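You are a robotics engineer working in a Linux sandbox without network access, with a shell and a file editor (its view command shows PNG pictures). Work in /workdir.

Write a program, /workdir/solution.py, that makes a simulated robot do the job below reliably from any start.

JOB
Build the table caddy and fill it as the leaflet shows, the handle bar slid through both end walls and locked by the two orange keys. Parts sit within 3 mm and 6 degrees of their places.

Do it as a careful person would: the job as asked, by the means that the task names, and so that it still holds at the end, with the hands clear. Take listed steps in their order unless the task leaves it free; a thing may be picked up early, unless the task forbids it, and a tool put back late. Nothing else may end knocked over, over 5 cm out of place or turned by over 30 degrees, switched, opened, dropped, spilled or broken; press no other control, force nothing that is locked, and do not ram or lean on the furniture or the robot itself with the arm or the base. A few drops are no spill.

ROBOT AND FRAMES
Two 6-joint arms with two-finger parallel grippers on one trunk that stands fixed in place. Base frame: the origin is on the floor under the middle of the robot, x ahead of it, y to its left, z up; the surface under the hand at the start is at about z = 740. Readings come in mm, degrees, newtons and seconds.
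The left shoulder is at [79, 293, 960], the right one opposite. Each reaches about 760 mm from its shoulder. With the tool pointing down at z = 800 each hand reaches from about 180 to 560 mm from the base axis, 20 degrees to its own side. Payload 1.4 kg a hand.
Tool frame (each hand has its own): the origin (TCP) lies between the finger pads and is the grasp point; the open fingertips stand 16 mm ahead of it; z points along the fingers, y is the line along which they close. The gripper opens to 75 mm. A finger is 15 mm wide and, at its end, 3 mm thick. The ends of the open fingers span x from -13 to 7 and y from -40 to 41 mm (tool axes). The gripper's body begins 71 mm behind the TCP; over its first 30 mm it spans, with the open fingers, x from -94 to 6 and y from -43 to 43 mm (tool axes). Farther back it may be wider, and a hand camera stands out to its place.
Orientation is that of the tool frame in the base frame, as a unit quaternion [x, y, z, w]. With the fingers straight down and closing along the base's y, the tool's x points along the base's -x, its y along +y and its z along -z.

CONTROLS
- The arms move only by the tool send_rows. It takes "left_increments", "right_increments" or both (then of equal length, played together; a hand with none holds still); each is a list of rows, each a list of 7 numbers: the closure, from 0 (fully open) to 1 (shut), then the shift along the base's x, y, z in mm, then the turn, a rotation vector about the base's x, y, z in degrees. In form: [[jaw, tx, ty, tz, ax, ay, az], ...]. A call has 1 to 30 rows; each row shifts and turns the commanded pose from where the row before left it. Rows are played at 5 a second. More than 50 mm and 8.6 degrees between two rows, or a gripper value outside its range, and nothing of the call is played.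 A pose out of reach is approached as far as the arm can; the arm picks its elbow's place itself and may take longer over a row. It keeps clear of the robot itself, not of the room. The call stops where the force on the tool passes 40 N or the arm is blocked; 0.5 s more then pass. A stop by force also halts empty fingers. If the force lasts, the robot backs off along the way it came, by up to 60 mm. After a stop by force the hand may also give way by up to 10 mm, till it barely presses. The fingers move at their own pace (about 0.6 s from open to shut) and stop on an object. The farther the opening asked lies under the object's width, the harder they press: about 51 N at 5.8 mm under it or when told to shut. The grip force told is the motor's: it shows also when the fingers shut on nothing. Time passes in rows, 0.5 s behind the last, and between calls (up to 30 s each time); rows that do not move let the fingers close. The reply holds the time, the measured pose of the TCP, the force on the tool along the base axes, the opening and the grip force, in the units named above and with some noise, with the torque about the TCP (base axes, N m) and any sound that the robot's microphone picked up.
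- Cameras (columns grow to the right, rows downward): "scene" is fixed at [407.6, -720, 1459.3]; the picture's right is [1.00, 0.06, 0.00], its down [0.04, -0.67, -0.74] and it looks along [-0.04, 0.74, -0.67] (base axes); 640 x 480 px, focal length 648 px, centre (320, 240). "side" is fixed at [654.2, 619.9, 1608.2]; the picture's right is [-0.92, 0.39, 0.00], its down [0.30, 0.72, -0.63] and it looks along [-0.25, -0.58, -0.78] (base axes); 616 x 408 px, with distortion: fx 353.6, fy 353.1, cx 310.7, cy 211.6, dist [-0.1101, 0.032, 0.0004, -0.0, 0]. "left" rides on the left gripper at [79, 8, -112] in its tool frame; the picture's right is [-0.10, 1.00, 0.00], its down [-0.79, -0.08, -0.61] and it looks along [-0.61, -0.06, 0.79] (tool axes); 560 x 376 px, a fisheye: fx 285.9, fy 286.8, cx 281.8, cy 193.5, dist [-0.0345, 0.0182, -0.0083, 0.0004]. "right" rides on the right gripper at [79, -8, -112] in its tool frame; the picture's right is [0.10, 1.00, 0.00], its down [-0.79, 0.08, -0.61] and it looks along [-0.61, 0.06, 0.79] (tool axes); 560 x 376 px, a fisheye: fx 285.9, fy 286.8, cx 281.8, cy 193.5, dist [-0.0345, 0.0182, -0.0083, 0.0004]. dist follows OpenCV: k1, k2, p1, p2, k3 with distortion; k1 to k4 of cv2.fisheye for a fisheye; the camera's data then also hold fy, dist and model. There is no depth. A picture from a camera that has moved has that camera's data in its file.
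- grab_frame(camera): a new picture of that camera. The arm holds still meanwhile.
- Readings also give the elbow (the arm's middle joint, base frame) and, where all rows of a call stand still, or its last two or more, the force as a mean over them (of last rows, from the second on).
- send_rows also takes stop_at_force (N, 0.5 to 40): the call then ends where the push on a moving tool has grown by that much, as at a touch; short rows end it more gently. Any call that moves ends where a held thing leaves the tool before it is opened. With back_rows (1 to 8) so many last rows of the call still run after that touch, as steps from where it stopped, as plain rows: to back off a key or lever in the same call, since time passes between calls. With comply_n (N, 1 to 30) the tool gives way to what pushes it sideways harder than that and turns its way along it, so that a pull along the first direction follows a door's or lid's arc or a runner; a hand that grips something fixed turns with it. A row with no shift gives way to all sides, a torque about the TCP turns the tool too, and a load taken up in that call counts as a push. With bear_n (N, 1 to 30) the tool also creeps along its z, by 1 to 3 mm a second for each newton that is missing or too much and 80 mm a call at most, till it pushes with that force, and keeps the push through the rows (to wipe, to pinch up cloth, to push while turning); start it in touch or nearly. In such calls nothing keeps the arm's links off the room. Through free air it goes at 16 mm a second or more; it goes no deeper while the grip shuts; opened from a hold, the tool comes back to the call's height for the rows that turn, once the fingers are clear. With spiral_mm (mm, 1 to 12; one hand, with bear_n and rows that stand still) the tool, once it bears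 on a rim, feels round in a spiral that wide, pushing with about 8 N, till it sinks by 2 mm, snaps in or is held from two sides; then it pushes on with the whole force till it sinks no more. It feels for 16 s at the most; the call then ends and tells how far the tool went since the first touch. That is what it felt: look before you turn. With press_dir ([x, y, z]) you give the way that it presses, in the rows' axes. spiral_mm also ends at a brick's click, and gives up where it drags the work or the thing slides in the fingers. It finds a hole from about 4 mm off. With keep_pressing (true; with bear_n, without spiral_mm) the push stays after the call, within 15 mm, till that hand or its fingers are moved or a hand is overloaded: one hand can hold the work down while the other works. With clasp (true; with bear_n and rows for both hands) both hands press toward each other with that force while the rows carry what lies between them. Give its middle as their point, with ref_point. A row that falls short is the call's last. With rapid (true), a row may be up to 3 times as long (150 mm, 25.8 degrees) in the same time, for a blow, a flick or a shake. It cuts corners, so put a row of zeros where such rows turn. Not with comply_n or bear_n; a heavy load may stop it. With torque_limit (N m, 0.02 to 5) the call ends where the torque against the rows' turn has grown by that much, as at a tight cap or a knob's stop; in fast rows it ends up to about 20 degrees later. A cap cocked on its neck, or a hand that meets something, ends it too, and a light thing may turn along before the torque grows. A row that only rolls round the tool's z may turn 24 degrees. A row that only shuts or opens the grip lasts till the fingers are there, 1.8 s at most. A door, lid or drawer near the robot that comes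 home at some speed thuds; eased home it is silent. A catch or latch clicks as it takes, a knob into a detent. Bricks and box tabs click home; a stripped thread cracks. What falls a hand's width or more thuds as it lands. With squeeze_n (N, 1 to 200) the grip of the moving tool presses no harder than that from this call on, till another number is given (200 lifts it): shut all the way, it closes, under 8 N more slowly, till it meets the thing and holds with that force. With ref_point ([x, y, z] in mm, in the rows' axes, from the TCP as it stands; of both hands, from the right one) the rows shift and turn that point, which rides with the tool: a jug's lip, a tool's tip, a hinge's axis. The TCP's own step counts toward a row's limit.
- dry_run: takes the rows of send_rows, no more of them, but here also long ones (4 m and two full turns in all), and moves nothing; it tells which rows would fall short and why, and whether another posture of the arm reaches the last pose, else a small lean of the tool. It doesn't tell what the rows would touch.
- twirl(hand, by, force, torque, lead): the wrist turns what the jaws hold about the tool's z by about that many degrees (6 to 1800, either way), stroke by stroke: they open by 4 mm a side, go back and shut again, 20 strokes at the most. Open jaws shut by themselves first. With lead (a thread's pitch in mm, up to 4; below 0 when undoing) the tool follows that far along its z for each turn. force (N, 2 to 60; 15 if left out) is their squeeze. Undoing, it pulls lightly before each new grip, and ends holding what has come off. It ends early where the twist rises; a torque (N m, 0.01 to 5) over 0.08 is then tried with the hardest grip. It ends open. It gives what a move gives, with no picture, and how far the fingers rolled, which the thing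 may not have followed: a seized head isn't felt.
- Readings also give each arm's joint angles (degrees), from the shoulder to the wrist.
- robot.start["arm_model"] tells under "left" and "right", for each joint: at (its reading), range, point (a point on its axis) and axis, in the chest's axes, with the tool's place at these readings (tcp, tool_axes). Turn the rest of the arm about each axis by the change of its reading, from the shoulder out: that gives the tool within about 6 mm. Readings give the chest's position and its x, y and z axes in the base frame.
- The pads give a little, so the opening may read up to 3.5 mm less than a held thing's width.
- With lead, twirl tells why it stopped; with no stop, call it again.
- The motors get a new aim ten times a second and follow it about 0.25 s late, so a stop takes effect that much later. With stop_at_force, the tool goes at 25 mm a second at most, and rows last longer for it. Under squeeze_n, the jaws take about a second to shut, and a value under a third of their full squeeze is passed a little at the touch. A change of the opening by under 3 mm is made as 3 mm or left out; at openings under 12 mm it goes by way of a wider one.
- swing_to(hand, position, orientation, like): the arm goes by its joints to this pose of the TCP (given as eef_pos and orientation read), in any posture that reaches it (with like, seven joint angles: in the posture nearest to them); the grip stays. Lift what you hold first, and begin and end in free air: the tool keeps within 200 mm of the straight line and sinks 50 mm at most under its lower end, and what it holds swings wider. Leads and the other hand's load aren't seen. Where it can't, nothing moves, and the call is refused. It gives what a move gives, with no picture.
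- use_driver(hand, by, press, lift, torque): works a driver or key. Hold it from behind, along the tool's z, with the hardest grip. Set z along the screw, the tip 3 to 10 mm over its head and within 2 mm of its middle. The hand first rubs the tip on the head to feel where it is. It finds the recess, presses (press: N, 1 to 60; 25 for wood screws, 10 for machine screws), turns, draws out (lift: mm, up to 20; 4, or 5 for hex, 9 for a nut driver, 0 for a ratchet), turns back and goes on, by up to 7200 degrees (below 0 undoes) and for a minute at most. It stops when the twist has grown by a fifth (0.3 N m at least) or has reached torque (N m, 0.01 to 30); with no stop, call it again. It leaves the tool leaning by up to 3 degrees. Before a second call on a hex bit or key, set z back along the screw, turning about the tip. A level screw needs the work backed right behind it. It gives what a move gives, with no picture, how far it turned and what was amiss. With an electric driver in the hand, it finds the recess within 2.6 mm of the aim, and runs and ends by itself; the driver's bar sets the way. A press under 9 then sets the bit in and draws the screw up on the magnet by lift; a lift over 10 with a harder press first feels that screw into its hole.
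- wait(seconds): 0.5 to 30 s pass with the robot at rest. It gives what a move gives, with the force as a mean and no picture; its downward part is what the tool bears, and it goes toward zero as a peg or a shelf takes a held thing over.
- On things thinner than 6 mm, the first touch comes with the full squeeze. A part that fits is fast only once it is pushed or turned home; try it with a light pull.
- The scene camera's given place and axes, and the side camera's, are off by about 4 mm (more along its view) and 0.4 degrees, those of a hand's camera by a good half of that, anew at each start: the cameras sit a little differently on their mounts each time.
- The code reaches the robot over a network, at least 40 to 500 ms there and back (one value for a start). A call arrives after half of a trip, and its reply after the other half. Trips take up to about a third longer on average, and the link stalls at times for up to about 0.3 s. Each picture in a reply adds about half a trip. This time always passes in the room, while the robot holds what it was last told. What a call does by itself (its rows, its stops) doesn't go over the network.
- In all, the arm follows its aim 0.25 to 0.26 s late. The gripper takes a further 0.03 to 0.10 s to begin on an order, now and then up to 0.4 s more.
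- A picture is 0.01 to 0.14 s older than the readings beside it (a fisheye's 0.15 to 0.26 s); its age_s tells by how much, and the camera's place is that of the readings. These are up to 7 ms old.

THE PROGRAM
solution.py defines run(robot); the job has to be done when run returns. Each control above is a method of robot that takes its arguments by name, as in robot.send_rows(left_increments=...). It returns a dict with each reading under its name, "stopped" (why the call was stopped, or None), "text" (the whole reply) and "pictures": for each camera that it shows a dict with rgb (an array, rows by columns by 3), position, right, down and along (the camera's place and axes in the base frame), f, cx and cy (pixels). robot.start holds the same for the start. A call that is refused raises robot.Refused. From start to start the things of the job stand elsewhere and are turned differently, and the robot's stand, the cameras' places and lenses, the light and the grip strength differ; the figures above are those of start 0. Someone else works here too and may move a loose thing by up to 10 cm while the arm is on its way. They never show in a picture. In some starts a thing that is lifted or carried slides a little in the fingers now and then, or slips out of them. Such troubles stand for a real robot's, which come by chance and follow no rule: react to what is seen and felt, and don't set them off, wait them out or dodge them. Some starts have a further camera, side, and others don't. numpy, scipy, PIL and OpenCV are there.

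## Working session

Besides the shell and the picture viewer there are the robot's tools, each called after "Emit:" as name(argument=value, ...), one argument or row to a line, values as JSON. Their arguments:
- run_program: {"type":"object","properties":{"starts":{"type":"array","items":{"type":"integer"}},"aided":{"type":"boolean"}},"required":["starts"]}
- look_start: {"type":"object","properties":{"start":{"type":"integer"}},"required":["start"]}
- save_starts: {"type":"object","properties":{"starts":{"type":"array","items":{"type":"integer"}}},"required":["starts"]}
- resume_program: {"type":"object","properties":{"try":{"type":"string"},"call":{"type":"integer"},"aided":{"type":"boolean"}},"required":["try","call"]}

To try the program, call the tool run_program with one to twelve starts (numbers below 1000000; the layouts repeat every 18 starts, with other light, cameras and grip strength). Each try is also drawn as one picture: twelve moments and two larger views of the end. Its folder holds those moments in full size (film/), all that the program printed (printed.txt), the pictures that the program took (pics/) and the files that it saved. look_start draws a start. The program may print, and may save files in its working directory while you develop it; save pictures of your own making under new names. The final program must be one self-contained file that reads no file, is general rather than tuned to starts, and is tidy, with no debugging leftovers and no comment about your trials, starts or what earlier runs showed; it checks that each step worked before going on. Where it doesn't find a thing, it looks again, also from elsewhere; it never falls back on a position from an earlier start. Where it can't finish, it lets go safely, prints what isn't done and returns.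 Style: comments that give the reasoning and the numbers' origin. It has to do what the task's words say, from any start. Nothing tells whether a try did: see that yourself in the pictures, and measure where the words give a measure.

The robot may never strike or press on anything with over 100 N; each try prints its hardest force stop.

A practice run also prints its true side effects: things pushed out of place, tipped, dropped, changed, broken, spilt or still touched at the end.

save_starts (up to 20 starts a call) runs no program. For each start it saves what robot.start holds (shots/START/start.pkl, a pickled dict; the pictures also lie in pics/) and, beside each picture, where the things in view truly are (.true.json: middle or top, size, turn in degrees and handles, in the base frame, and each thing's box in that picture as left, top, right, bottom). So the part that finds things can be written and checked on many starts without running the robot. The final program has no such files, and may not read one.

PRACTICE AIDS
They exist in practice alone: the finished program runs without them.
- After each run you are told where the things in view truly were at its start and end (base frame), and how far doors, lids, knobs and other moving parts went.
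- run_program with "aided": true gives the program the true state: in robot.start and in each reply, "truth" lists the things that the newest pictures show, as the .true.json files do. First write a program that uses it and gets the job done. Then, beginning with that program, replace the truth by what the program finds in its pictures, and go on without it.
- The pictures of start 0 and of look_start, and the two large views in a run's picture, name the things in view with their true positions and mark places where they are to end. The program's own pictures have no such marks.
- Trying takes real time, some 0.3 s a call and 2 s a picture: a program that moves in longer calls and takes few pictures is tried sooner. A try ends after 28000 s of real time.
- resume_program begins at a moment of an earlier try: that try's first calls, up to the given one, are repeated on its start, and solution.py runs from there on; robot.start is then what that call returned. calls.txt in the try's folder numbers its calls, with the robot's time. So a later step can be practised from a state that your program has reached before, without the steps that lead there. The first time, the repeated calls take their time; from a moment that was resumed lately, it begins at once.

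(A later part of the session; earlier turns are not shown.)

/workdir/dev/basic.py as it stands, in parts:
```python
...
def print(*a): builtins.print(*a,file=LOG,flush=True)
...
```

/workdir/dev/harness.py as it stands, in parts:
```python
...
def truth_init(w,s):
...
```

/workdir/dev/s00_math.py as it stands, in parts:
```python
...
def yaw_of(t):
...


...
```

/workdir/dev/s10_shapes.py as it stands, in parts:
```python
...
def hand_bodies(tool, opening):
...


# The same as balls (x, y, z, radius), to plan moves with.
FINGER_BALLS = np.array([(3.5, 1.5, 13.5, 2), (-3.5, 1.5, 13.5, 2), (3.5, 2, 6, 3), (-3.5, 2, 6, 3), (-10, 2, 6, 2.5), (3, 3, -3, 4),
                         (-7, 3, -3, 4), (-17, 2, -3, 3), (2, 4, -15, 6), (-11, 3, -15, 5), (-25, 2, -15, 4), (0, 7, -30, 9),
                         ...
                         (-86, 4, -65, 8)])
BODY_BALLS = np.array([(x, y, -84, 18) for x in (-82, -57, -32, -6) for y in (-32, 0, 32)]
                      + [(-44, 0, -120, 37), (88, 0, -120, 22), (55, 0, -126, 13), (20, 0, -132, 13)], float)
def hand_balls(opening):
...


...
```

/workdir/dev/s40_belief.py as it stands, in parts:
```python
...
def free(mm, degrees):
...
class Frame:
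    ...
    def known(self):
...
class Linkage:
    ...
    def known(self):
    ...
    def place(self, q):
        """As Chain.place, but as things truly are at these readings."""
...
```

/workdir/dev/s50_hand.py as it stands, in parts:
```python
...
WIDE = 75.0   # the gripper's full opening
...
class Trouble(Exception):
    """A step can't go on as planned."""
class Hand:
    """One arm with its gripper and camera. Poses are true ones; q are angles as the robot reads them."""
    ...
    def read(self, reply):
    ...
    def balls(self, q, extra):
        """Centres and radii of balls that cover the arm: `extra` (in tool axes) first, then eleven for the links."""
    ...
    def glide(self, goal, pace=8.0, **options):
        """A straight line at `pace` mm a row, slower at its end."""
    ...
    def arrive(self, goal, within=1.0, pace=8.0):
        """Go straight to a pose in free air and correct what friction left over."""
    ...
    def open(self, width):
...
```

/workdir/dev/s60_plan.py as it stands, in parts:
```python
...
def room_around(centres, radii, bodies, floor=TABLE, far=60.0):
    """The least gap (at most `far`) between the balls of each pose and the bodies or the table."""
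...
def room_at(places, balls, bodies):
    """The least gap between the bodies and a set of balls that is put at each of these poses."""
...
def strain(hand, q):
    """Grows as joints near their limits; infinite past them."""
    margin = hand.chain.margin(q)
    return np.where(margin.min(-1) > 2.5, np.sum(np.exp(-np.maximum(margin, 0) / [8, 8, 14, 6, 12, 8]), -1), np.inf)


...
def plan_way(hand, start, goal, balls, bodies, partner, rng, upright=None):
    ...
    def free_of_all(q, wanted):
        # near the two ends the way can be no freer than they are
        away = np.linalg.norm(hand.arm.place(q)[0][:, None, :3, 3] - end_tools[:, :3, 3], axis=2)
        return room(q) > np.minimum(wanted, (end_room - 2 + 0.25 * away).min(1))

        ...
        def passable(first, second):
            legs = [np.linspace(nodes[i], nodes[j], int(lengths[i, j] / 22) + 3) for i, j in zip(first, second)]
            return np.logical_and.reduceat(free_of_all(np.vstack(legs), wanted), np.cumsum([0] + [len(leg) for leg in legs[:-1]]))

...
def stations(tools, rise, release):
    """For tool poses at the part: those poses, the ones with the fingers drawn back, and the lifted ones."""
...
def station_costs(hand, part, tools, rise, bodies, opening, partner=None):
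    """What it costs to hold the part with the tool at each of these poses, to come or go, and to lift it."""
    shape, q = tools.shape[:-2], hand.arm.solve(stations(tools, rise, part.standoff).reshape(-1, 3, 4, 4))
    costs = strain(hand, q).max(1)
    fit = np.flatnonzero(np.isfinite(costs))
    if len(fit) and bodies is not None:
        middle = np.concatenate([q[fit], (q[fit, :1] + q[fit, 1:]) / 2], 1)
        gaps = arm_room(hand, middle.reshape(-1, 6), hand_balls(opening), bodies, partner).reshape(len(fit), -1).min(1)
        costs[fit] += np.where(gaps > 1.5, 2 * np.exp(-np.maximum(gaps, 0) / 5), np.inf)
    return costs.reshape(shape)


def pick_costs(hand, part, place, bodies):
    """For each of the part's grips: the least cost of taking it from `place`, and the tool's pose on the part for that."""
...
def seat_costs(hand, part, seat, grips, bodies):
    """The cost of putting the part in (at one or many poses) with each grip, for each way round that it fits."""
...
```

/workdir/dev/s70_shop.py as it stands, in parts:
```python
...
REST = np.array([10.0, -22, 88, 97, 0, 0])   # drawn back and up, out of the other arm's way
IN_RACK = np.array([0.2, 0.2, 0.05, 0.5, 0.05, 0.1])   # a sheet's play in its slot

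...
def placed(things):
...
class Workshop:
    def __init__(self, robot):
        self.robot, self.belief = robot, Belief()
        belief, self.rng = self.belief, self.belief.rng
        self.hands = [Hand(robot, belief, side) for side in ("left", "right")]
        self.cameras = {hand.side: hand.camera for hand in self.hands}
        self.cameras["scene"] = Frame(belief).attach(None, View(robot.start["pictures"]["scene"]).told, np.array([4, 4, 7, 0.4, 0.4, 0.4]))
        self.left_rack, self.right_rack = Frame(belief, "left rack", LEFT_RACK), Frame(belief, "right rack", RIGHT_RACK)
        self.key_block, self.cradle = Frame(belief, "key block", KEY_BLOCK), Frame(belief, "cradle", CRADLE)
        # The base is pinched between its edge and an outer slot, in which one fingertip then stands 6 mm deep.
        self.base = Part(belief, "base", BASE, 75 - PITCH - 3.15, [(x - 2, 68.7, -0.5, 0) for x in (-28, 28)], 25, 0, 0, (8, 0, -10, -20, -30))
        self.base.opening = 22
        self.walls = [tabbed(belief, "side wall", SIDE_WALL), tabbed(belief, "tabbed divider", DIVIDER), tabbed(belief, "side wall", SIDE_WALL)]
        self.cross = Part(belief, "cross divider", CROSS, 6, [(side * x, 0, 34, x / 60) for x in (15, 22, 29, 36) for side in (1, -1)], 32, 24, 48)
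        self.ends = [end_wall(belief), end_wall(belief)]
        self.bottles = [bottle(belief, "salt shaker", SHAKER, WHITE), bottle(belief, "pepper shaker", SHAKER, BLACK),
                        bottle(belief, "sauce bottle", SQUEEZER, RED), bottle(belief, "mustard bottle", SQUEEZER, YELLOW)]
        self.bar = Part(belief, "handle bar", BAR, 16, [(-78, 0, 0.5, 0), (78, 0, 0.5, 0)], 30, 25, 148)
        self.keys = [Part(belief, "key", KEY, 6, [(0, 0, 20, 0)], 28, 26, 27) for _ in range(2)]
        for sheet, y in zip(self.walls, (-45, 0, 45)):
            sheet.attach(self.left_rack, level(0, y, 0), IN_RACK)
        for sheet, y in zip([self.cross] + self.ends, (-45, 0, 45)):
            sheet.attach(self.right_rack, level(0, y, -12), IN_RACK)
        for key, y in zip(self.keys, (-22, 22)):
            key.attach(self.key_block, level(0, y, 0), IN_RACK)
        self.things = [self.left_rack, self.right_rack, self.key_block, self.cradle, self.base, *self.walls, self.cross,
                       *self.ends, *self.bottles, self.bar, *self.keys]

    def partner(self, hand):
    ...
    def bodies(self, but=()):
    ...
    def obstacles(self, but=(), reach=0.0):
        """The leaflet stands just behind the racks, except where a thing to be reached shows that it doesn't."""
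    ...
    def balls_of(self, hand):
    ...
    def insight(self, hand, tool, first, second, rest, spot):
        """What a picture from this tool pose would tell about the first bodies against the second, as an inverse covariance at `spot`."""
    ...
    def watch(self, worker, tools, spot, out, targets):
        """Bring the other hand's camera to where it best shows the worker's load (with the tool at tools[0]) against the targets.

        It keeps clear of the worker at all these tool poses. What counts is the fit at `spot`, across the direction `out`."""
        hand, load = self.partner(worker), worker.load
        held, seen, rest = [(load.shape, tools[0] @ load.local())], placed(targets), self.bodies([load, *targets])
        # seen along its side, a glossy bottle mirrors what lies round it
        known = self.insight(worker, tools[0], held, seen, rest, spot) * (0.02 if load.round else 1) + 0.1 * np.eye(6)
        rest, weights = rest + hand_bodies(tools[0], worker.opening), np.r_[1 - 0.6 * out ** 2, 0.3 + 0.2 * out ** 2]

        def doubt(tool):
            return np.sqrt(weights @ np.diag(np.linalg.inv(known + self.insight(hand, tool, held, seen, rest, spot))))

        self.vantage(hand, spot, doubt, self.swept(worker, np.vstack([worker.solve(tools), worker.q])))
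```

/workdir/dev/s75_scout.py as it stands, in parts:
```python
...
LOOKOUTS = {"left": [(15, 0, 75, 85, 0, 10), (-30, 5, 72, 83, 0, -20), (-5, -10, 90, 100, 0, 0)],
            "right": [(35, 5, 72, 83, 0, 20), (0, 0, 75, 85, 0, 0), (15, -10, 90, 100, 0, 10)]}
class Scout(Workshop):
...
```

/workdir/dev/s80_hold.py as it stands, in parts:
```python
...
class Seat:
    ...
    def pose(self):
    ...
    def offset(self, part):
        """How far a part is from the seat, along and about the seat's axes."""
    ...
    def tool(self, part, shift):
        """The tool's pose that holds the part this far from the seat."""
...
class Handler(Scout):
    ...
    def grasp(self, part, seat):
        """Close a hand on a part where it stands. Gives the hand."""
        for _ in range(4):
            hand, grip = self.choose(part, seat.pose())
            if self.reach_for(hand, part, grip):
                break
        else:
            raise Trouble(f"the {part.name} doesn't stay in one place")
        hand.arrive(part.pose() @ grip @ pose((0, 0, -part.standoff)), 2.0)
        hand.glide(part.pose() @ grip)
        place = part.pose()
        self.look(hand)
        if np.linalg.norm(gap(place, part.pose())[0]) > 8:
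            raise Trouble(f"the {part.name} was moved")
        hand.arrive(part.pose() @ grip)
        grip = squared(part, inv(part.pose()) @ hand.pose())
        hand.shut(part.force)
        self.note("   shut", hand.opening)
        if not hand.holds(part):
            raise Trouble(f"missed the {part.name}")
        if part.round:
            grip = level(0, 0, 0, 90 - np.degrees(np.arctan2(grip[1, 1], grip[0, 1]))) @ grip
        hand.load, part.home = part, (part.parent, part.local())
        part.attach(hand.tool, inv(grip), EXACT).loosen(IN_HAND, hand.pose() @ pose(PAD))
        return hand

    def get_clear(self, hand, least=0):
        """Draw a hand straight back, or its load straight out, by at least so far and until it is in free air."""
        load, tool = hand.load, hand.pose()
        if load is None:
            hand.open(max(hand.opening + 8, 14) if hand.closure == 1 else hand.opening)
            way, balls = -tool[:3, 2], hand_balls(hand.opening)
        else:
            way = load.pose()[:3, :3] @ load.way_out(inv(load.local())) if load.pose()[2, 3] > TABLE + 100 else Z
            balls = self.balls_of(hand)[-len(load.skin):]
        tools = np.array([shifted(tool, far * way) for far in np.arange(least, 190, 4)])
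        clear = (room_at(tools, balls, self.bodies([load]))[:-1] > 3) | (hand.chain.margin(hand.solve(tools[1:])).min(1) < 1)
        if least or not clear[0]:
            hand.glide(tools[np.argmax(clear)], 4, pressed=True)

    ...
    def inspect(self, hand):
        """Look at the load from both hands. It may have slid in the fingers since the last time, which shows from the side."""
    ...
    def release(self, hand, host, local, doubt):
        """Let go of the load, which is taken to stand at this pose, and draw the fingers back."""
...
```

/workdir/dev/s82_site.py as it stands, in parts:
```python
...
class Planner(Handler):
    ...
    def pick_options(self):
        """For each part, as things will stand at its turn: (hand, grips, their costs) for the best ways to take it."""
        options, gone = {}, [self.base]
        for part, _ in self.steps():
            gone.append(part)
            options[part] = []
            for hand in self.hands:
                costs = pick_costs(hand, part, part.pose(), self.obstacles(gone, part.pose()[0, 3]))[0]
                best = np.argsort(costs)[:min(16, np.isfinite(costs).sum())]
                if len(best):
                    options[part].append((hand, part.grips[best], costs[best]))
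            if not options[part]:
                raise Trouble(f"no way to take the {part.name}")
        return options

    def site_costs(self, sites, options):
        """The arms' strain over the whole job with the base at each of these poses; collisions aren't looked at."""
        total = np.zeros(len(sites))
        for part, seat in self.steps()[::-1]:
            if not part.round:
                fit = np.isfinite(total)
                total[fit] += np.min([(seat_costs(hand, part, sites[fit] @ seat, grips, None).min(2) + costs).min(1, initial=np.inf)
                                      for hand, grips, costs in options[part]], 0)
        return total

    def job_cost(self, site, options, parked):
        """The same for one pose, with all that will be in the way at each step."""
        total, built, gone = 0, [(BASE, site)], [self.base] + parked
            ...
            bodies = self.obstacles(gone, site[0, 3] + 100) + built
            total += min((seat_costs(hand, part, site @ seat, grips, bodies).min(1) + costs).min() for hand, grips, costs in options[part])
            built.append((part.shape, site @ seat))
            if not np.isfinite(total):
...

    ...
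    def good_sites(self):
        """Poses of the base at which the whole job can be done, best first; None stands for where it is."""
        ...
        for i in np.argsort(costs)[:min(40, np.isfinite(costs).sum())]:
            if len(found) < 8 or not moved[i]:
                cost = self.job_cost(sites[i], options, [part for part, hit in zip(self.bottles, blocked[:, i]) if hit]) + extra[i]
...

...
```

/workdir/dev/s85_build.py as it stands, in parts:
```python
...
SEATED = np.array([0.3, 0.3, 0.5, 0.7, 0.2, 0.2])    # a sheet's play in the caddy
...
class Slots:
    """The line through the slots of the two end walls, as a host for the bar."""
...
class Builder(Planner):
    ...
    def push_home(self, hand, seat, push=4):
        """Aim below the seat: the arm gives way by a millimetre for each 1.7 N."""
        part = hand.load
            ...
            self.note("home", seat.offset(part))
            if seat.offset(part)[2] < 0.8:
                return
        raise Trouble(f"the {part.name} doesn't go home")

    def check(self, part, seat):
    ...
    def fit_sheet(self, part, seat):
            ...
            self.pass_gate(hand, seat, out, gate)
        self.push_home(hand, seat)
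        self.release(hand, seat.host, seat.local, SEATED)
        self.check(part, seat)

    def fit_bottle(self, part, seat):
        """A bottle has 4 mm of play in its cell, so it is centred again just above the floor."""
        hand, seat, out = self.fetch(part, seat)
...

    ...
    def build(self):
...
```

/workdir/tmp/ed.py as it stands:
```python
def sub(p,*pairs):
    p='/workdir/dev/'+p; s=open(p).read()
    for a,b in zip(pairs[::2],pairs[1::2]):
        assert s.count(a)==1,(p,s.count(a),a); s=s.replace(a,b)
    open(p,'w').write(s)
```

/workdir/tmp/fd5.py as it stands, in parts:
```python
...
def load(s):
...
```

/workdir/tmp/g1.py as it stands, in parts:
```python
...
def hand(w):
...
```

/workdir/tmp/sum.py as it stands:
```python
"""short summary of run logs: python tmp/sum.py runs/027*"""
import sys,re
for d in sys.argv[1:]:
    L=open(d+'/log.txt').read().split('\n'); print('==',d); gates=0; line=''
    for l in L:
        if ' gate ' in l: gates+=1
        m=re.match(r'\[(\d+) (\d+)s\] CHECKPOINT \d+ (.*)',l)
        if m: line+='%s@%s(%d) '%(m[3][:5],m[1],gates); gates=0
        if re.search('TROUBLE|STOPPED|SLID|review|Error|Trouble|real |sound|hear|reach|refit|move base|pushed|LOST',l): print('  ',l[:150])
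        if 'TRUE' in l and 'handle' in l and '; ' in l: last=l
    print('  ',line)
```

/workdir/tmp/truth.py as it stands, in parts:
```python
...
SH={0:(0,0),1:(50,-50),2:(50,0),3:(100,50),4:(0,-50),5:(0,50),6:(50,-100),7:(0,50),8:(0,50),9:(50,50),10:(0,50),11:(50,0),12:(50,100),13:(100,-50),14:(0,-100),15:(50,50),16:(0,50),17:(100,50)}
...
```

View /workdir/tmp/m.png

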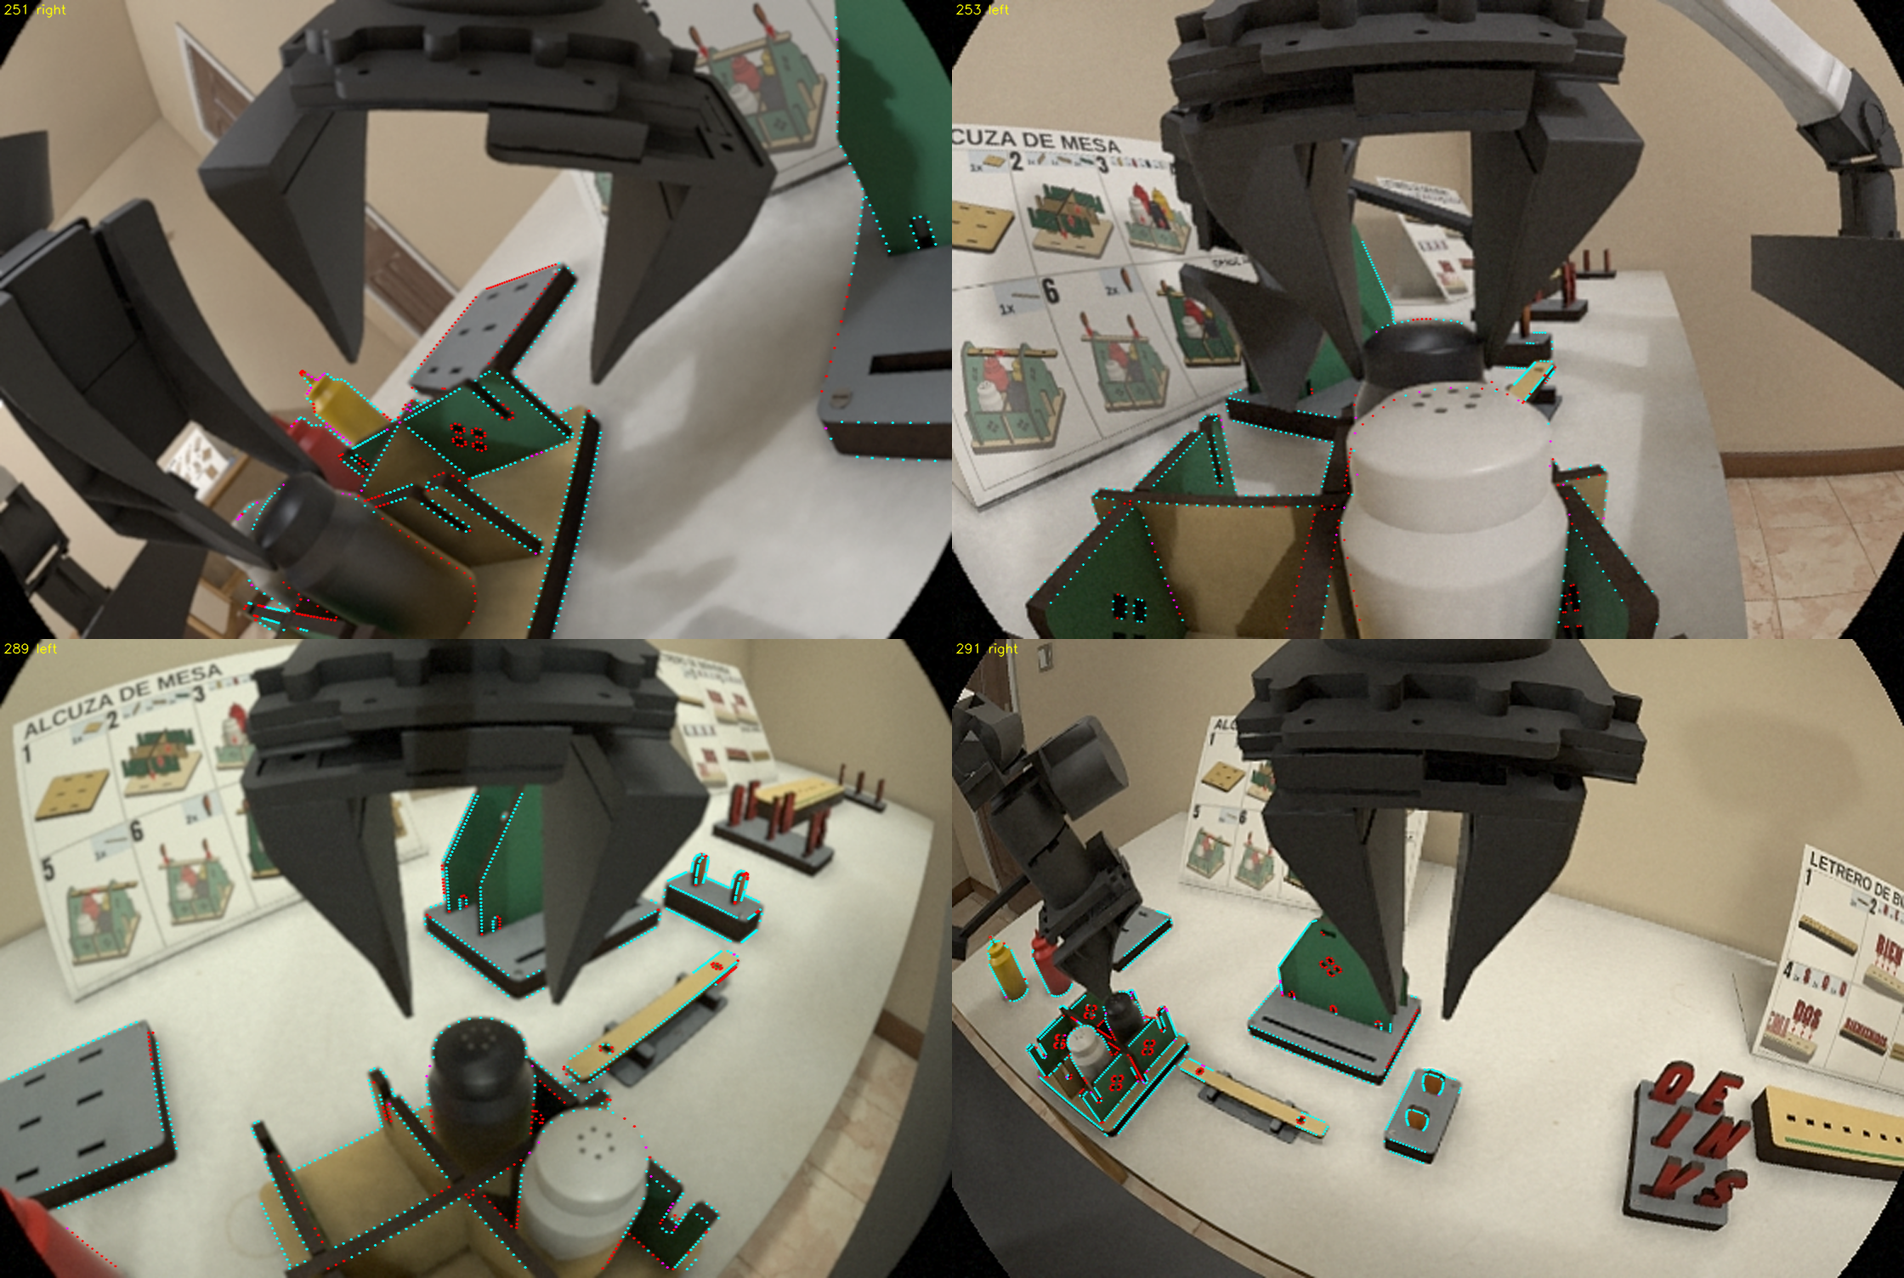

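```bash
cd /workdir; export OMP_NUM_THREADS=1; python - <<'E'
import sys; sys.path.insert(0,'tmp')
from ed import sub
s=open('dev/s10_shapes.py').read()
i=s.index('FINGER_BALLS = '); j=s.index('BODY_BALLS = ')
s=s[:i]+'''FINGER_BALLS = np.array([(3.5, 1.5, 13.5, 2), (3.5, 2, 7, 3), (3, 3, -1, 4), (3, 3, -8, 4), (2, 4, -16, 6), (0, 7, -30, 9), (-2, 12, -50, 13),
                         (-3.5, 2, 6, 3), (-7, 3, -3, 4), (-11, 3, -15, 5), (-17, 4, -30, 6), (-28, 4, -48, 8),
                         # closely spaced along the gusset's edge, which may come down on a wall's top
                         (-3.5, 1.5, 13.5, 2), (-8, 1.5, 9.5, 2.5), (-12, 1.5, 5, 2.5), (-16, 1.5, 0.5, 2.5), (-19.5, 1.5, -4.5, 2.5),
                         (-22.5, 1.5, -9.5, 2.5), (-25.5, 1.5, -15, 3), (-29, 2, -21, 4), (-34, 2, -28, 5), (-41, 2, -36, 5),
                         (-49, 3, -45, 6), (-59, 3, -53, 6), (-70, 4, -61, 8), (-86, 4, -65, 8)])
'''+s[j:]
open('dev/s10_shapes.py','w').write(s)
sub('s80_hold.py',
'''            way, balls = -tool[:3, 2], hand_balls(hand.opening)
''','''            way, balls, room = -tool[:3, 2], hand_balls(hand.opening), 3
''',
'''            balls = self.balls_of(hand)[-len(load.skin):]
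''','''            balls, room = self.balls_of(hand)[-len(load.skin):], 7   # more than a bottle's play in its cell
''',
'''[:-1] > 3) |''','''[:-1] > room) |''')
sub('s85_build.py',
'''        """Aim below the seat: the arm gives way by a millimetre for each 1.7 N."""''',
'''        """Aim below the seat: the arm gives way by a millimetre for each 1.7 N. Gives the height that is left."""''',
'''            if seat.offset(part)[2] < 0.8:
                return
        raise Trouble(f"the {part.name} doesn't go home")
''','''            if seat.offset(part)[2] < 0.8:
                break
        return max(seat.offset(part)[2], 0)
''',
'''        self.push_home(hand, seat)
        self.release(hand, seat.host, seat.local, SEATED)
''','''        left = self.push_home(hand, seat)   # where a finger was in the way, the sheet drops the rest when it is let go
        self.release(hand, seat.host, seat.local, SEATED + (0, 0, left, 0, left / 3, 0))
''',
'''        """A bottle has 4 mm of play in its cell, so it is centred again just above the floor."""''',
'''        """A bottle has 4 mm of play in its cell, so it is centred just above the floor. If it were pressed on it, the wrist would skid."""''',
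'''        for _ in range(4):
            hand.arrive(seat.tool(part, 3 * Z))
            self.inspect(hand)
            hand.arrive(seat.tool(part, 3 * Z), 0.8)
            hand.glide(seat.tool(part, -1.5 * Z), 2, pressed=True)
            self.note("down", seat.offset(part))
            if np.linalg.norm(seat.offset(part)[:2]) < 1.2:
                break
''','''        hand.arrive(seat.tool(part, 7 * Z))
        self.inspect(hand)
        for height in (1.2, 1.5, 2, 2.5, 3, 3):
            hand.glide(seat.tool(part, height * Z), 2)
            self.note("down", seat.offset(part))
            if np.linalg.norm(seat.offset(part)[:2]) < 0.9:
                break
''')
E
cat > tmp/fake.py <<'E'
"""kinematic stand-in: runs all planning for a layout without pictures. python tmp/fake.py [-v] starts"""
import sys; sys.path[:0]=['/workdir/dev','/workdir/tmp']
import harness as H
from harness import *
import s50_hand, s60_plan
VERB='-v' in sys.argv
class R:
    class Refused(Exception): pass
class S: rows=0; w=None; step=''; out=[]
def say(*a): S.out.append(' '.join(str(x) for x in a)); (print(S.step,*a,flush=True) if VERB else 0)
def setq(h,q): h.q=np.array(q); h.arm.read(h.q); h.aim=h.chain.place(h.q)[0]
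def follow(self,path,rest=1,pressed=False,**k):
    w=S.w; path=np.array(path); S.rows+=len(path)+4
    fine=np.vstack([np.linspace(a,b,3,endpoint=False) for a,b in zip(np.vstack([self.q,path]),path)]+[path[-1:]])
    near=[t for t in w.things if t.known() and t is not self.load and t is not getattr(S,'target',None)]
    c,r=self.balls(fine,hand_balls(self.opening))
    for t in near:
        g=room_around(c[:,:-1],r[:-1],placed([t]),-np.inf).min()
        if g<0.3 and not (pressed and g>-3.5): say('TOUCH',S.step,self.side,t.name,round(g,1),sys._getframe(2).f_code.co_name,sys._getframe(3).f_code.co_name)
    setq(self,path[-1]); return True
def send(self,aims,**k):
    S.rows+=len(aims)+3
    self.opening=(S.target.width-1 if self.closure==1 else WIDE*(1-self.closure)); return True
Hand.follow=follow; Hand.send=send
class V: shown={}
def look(self,hand): self.view=V; S.rows+=8; return {}
Scout.look=look
_rf=Handler.reach_for
def reach_for(self,hand,part,grip): S.target=part; return _rf(self,hand,part,grip)
Handler.reach_for=reach_for
_wa=Workshop.watch
def watch(self,worker,tools,spot,out,targets):
    _wa(self,worker,tools,spot,out,targets); h=self.partner(worker)
    d=np.linalg.norm(h.camera.pose()[:3,3]-spot); S.views.append('%d%s'%(d,'R' if np.abs(h.q-REST).max()<1 else ''))
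Workshop.watch=watch
def note(self,*a):
    if a[0] in('TROUBLE','move base'): say(S.step,*(a if a[0]=='TROUBLE' else (a[0],a[1],np.round(a[4]),round(a[5]))))
    elif VERB and not str(a[0]).startswith('   '): print('     ',*a)
Workshop.note=note
def mark(self,name): S.step='after '+name
Workshop.mark=mark
def make(s,noise=0):
    r=R(); r.start=pickle.load(open('/workdir/shots/%d/start.pkl'%(s%18),'rb')); w=Builder(r); S.w=w; S.rows=0; S.out=[]; S.views=[]; S.step=''
    w.belief.rng=w.rng=np.random.default_rng(s)
    if s>=18:
        for h in w.hands:
            w.belief.x[h.arm.offsets]=w.rng.normal(0,2.5,6); w.belief.x[h.arm.root.slot]=w.rng.normal(0,1,6)*free(7,.5)
    def survey():
        truth_init(w,s); w.front=195+SH[s%18][0]
        for h in w.hands: setq(h,LOOKOUTS[h.side][-1])
    w.survey=survey
    return w
if __name__=='__main__':
  for s in [int(a) for a in sys.argv[1:] if a[0]!='-']:
    w=make(s); t0=time.time()
    try: w.build(); res='ok'
    except Trouble as e: res='FAILED %s %s'%(S.step,e)
    print('start',s,res,'cpu %.0f robot %.0f'%(time.time()-t0,S.rows/5),'views',' '.join(S.views),flush=True)
    for o in dict.fromkeys(S.out): print('    ',o[:150],flush=True)
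E
python tmp/fake.py 7
```

```text
start 7 ok cpu 54 robot 693 views 262 235 273 239 660R 683R 622R 233 218 254 194 236 218 189
```

```bash
cd /workdir; export OMP_NUM_THREADS=1; (python tmp/fake.py 0 1 2 3 4 5 6 8 > tmp/f1.txt 2>&1 &  python tmp/fake.py 9 10 11 12 13 14 15 16 17 > tmp/f2.txt 2>&1; wait); cat tmp/f1.txt tmp/f2.txt
```

```text
start 0 ok cpu 83 robot 681 views 223 320 301 234 602R 627R 568R 250 207 304 185 193 212 190
     after survey move base left [406.  56.] 105
start 1 ok cpu 49 robot 657 views 253 289 250 214 250 531R 557R 567R 199 268 281 191 285 182
     after survey move base left [325.  20.] -15
start 2 ok cpu 45 robot 707 views 231 249 268 215 580R 547R 561R 229 244 182 202 138 190 202
     after survey move base left [325.  38.] -150
start 3 FAILED after end wall no way to hold the handle bar cpu 27 robot 463 views 257 264 300 212 591R 581R 632R 622R 266 224
     after survey move base left [375.  92.] -45
     TOUCH after cross divider left side wall -2.5 go reach_for
     after end wall TROUBLE no way to hold the handle bar
start 4 ok cpu 45 robot 668 views 313 329 485R 258 260 294 496R 281 244 256 192 131 195 195
     after survey move base left [280.   2.] 135
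start 5 FAILED after end wall no way to hold the handle bar cpu 34 robot 518 views 212 261 305 246 226 636R 586R 595R 226 269
     after survey move base left [388.  92.] 135
     after end wall TROUBLE no way to hold the handle bar
start 6 FAILED after survey no place on the table suits the job cpu 19 robot 8 views 
     after survey TROUBLE no place on the table suits the job
start 8 ok cpu 38 robot 697 views 241 309 312 236 610R 606R 569R 565R 454R 242 234 232 193 206
     after survey move base left [280. 110.] 165
start 9 ok cpu 47 robot 752 views 238 244 248 203 624R 617R 197 202 218 193 201 257 194 188
     after survey move base left [325. 110.] 165
start 10 ok cpu 41 robot 636 views 264 309 253 225 568R 599R 598R 628R 233 253 201 240 563R 190
start 11 ok cpu 45 robot 746 views 225 276 215 263 580R 507R 562R 527R 276 222 219 132 185 190
     after survey move base left [325.  38.] -150
start 12 ok cpu 41 robot 685 views 260 301 244 236 594R 199 279 293 260 271 205 250 202 222
     after survey move base left [325. 146.] 15
start 13 ok cpu 69 robot 699 views 210 319 346 224 258 608R 554R 592R 190 243 197 235 201 184
     after survey move base right [393.  38.] 75
start 14 ok cpu 58 robot 705 views 286 211 242 224 228 526R 501R 266 289 263 205 198 190 199
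     after survey move base left [298. -16.] 165
start 15 FAILED after end wall no way to hold the handle bar cpu 29 robot 488 views 241 293 242 225 652R 660R 609R 200 205 268
     after survey move base left [415. 110.] 135
     after end wall TROUBLE no way to hold the handle bar
start 16 ok cpu 40 robot 680 views 247 283 292 201 621R 597R 589R 563R 281 195 234 303 550R 226
     after survey move base left [298. 110.] -165
start 17 FAILED after end wall no way to hold the handle bar cpu 28 robot 489 views 205 232 247 224 622R 631R 581R 590R 210 269
     after survey move base left [375.  92.] 135
     after end wall TROUBLE no way to hold the handle bar
```

```bash
cd /workdir; export OMP_NUM_THREADS=1; cat > tmp/q.py <<'E'
from fake import *
import s60_plan
w=make(5)
class Stop(Exception): pass
_v=Workshop.viewpoints
def vp(self,hand,target,bodies,keep_off,count=5000):
    q=_v(self,hand,target,bodies,keep_off,count); print(S.step,hand.side,'options',len(q),'target',target.round(), 'worker q',self.partner(hand).q.round()); return q
Workshop.viewpoints=vp
try: w.build()
except Trouble as e: print(e)
part=w.bar; seat=Slots(w.base,w.ends).pose()
print(w.base.pose()[:2,3],yaw_of(w.base.pose()))
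for hand in w.hands:
    costs,tools=pick_costs(hand,part,part.pose(),w.obstacles([part],part.pose()[0,3]))
    sc=w.seat_costs(hand,part,seat,part.grips); sn=seat_costs(hand,part,seat,part.grips,None)
    for g,c,a,b in zip(part.grips,costs,sc,sn):
        if np.isfinite(c) and np.isfinite(b).any(): print(hand.side,g[:3,3].round(1),g[:3,2].round(2),round(c,2),a,b,room_at(seat@g,hand_balls(24),w.bodies([part])))
E
cd tmp; python q.py
```

```text
after base right options 91 target [428. 132. 752.] worker q [-27.  46.  66.  68.   0.  18.]
after side wall right options 65 target [388.  92. 752.] worker q [-34.  43.  71.  65.   0.  11.]
after tabbed divider right options 54 target [348.  52. 752.] worker q [-41.  42.  74.  64.   0.   4.]
after side wall left options 184 target [388.  92. 752.] worker q [51. 28. 92. 19.  4.  5.]
after cross divider right options 82 target [428.  92. 752.] worker q [-24.  36.  63.  81.   0. -84.]
after salt shaker right options 98 target [388. 132. 752.] worker q [-29.  32.  68.  79.  -0.  16.]
after pepper shaker right options 87 target [388.  52. 752.] worker q [-39.  32.  65.  79.   8.  66.]
after sauce bottle right options 49 target [348.  92. 752.] worker q [-40.  27.  73.  79.  -0.  35.]
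after mustard bottle left options 190 target [348. 132. 752.] worker q [58. 35. 50. 62.  7. 11.]
after end wall left options 115 target [428.  52. 752.] worker q [44. 32. 55. 60. -1. -1.]
no way to hold the handle bar
[387.97  92.02] 134.9999999769081
left [-78.    0.   10.5] [ 0.  0. -1.] 0.9 [inf inf] [ inf 0.07] [0.25]
left [-76.6   0.   10.4] [-0.14  0.   -0.99] 0.22 [inf inf] [ inf 0.11] [-2.18]
left [-75.2   0.   10.1] [-0.28  0.   -0.96] 0.53 [inf inf] [ inf 0.55] [-4.76]
left [71.6  0.   8.2] [ 0.64  0.   -0.77] 0.74 [inf inf] [ inf 0.16] [1.13]
```

```bash
cd /workdir; export OMP_NUM_THREADS=1; python - <<'E'
import sys; sys.path.insert(0,'tmp')
from ed import sub
sub('s60_plan.py',
'''    """Grows as joints near their limits; infinite past them."""
    margin = hand.chain.margin(q)
    return np.where(margin.min(-1) > 2.5, np.sum(np.exp(-np.maximum(margin, 0) / [8, 8, 14, 6, 12, 8]), -1), np.inf)
''','''    """Grows as joints near their limits, steeply over the last degrees, so that a plan keeps a reserve; infinite at them."""
    margin = np.maximum(hand.chain.margin(q), 0)
    return np.where(margin.min(-1) > 1, np.sum(np.exp(-margin / [8, 8, 14, 6, 12, 8]) + np.maximum(4.5 - margin, 0), -1), np.inf)
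''',
'''        costs[fit] += np.where(gaps > 1.5, 2 * np.exp(-np.maximum(gaps, 0) / 5), np.inf)''',
'''        costs[fit] += np.where(gaps > -1, 2 * np.exp(-np.maximum(gaps, 0) / 5) + 3 * np.maximum(2.5 - gaps, 0), np.inf)''',
'''(end_room - 2 + 0.25 * away).min(1))''','''(end_room - 1 + 0.2 * away).min(1))''',
'''            legs = [np.linspace(nodes[i], nodes[j], int(lengths[i, j] / 22) + 3) for i, j in zip(first, second)]
''','''            # tested more closely toward its ends, where a way may be tight
            legs = [nodes[i] + (nodes[j] - nodes[i]) * np.sin(np.linspace(0, np.pi / 2, int(lengths[i, j] / 17) + 5))[:, None] ** 2
                    for i, j in zip(first, second)]
''')
sub('s70_shop.py',
'''[(side * x, 0, 34, x / 60) for x in (15, 22, 29, 36) for side in (1, -1)], 32, 24, 48)''',
'''CROSS_SPOTS, 32, 24, 48)''',
'''IN_RACK = ''','''CROSS_SPOTS = [(side * x, 0, z, x / 60 + (z - 34) / 15) for x, z in ((15, 34), (22, 34), (34, 34), (24, 39), (31, 39)) for side in (1, -1)]
IN_RACK = ''',
'''[(-78, 0, 0.5, 0), (78, 0, 0.5, 0)]''','''[(side * x, 0, 0.5, (x - 78) / 15) for x in (78, 83) for side in (1, -1)]''',
'''        # seen along its side, a glossy bottle mirrors what lies round it
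        known = self.insight(worker, tools[0], held, seen, rest, spot) * (0.02 if load.round else 1) + 0.1 * np.eye(6)
        rest, weights = rest + hand_bodies(tools[0], worker.opening), np.r_[1 - 0.6 * out ** 2, 0.3 + 0.2 * out ** 2]
''','''        # The worker's own camera counts for less: it can't see a sheet slide, and of a glossy bottle little but the cap.
        known = self.insight(worker, tools[0], held, seen, rest, spot) * (0.02 if load.round else 0.3) + 0.1 * np.eye(6)
        weights = np.r_[1 - 0.6 * out ** 2, np.zeros(3) if load.round else 0.3 + 0.2 * out ** 2]
        rest = rest + hand_bodies(tools[0], worker.opening)
''')
sub('s82_site.py',
'''(hand, grips, their costs) for the best''','''(hand, grips, tool poses, costs) for the best''',
'''                costs = pick_costs(hand, part, part.pose(), self.obstacles(gone, part.pose()[0, 3]))[0]
                best = np.argsort(costs)[:min(16, np.isfinite(costs).sum())]
''','''                costs, tools = pick_costs(hand, part, part.pose(), self.obstacles(gone, part.pose()[0, 3]))
                best = np.argsort(costs)[:min(20, np.isfinite(costs).sum())]
''',
'''append((hand, part.grips[best], costs[best]))''','''append((hand, part.grips[best], part.pose() @ tools[best], costs[best]))''',
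'''                                      for hand, grips, costs in options[part]], 0)''','''                                      for hand, grips, _, costs in options[part]], 0)''',
'''            total += min((seat_costs(hand, part, site @ seat, grips, bodies).min(1) + costs).min() for hand, grips, costs in options[part])
''','''            totals = [np.inf]
            for hand, grips, tools, costs in options[part]:
                costs = costs + seat_costs(hand, part, site @ seat, grips, bodies).min(1)
                if part not in parked:   # the caddy may also hinder the hand that takes the part
                    places = stations(tools, part.lift * Z, part.standoff)
                    costs += 3 * np.maximum(8 - room_at(places, hand_balls(part.opening), built).reshape(-1, 3).min(1), 0)
                totals.append(costs.min())
            total += min(totals)
''',
'''            if len(found) < 8 or not moved[i]:''','''            if len(found) < 8 or costs[i] < min(cost for cost, _ in found) - 14 or not moved[i]:''')
E
cat > tmp/q.py <<'E'
from fake import *
import fake
Workshop.note=lambda self,*a: print(*a)
for s in map(int,sys.argv[1:]):
    w=make(s); w.survey(); t0=time.time(); print('start',s); w.good_sites(); print(time.time()-t0)
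E
cd tmp; python q.py 5 6 | cut -c1-100
```

```text
start 5
   site [488.  89.] 88 6.34 13.5 0 here
   site [406.  92.] 30 7.0 11.65 1 
   site [388.  92.] 30 7.01 11.76 1 
   site [460.  92.] 15 7.12 13.0 0 
   site [388.  92.] -45 7.14 16.85 1 
   site [442. 110.] 15 7.22 11.52 0 
   site [460.  92.] 0 7.27 11.64 0 
   site [460.  74.] 0 7.32 13.64 0 
4.475762844085693
start 6
   site [325. -52.] 30 7.52 14.36 1 
   site [325. -34.] 60 7.54 16.79 1 
   site [325. -34.] 30 7.54 inf 1 
   site [343. -34.] 15 7.55 inf 1 
   site [343. -34.] 30 7.57 inf 1 
   site [325. -52.] 15 7.61 14.21 1 
   site [343. -34.] -90 7.61 19.18 1 
   site [325. -16.] 30 7.61 inf 1 
   site [343. -52.] 15 7.62 14.67 1 
   site [325. -34.] 15 7.67 14.33 1 
   site [343. -16.] 30 7.68 inf 1 
   site [325. -34.] 75 7.69 16.82 1 
   site [343. -34.] 0 7.7 14.06 1 
6.785145044326782
```

```bash
cd /workdir; export OMP_NUM_THREADS=1; sed -i 's/min(cost for cost, _ in found) - 14 or/min(cost for cost, _ in found) - 8 or/' dev/s82_site.py
(python tmp/fake.py 18 19 20 21 22 23 24 25 26 > tmp/f1.txt 2>&1 &  python tmp/fake.py 27 28 29 30 31 32 33 34 35 > tmp/f2.txt 2>&1; wait); cat tmp/f1.txt tmp/f2.txt
```

```text
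Still running in the background as job /tmp/bash_jobs.1000/fac82ed30735 (pid 5763).
```

```bash
cd /workdir; cat tmp/f1.txt tmp/f2.txt
```

```text
start 18 ok cpu 45 robot 675 views 261 269 270 230 213 220 211 193 230 250 559R 182 186 198
start 19 ok cpu 49 robot 714 views 250 208 206 187 219 521R 252 279 273 216 186 170 181 283
     after survey move base right [325.   2.] -150
start 20 ok cpu 60 robot 716 views 255 267 271 229 586R 244 187 206 252 195 180 191 186 221
     after survey move base left [325.  38.] -150
     after end wall TROUBLE no free way for the right hand
start 21 ok cpu 51 robot 679 views 273 303 329 229 609R 591R 264 240 269 231 185 187 289 177
     after survey move base left [375.  92.] -60
start 22 ok cpu 73 robot 688 views 235 272 263 228 240 251 220 223 275 181 182 186 493R 196
start 23 ok cpu 108 robot 687 views 281 311 306 258 254 275 232 249 273 218 243 259 206 194
     after survey move base left [442. 110.] 15
start 24 ok cpu 49 robot 716 views 265 223 279 230 197 188 246 265 204 258 265 346 228 189
     after survey move base left [325. -52.] 0
start 25 ok cpu 50 robot 655 views 218 292 284 338 339 374 302 228 305 598R 193 237 632R 188
start 26 ok cpu 45 robot 685 views 285 249 285 214 251 270 272 278 188 272 233 303 223 206
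     after survey move base left [298. 128.] 0
start 27 ok cpu 54 robot 737 views 286 260 243 218 259 256 237 217 455R 220 534R 249 194 185
     after survey move base left [325. 110.] 165
start 28 ok cpu 52 robot 649 views 267 280 267 217 242 273 278 280 288 282 234 270 549R 260
start 29 ok cpu 177 robot 679 views 304 333 368 261 224 205 217 625R 266 219 199 199 289 199
     after survey move base left [451.  38.] -75
start 30 ok cpu 49 robot 672 views 253 256 287 242 194 227 233 261 211 271 199 224 615R 223
     after survey move base left [343. 164.] 30
start 31 ok cpu 57 robot 670 views 292 274 299 246 221 531R 236 229 272 189 189 112 193 195
     after survey move base left [393.  20.] -75
start 32 ok cpu 48 robot 713 views 264 233 262 190 186 522R 227 219 264 252 489R 182 266 213
     after survey move base left [298. -34.] -180
start 33 ok cpu 49 robot 722 views 289 282 226 239 238 265 190 224 484R 185 182 117 187 183
     after survey move base left [325. 110.] 165
start 34 ok cpu 47 robot 701 views 195 256 186 222 249 222 588R 557R 284 206 188 119 197 293
     after survey move base right [280.  92.] -150
start 35 ok cpu 68 robot 689 views 282 283 255 261 182 220 201 242 246 271 221 148 225 385R
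     after survey move base left [375.  92.] 120
```

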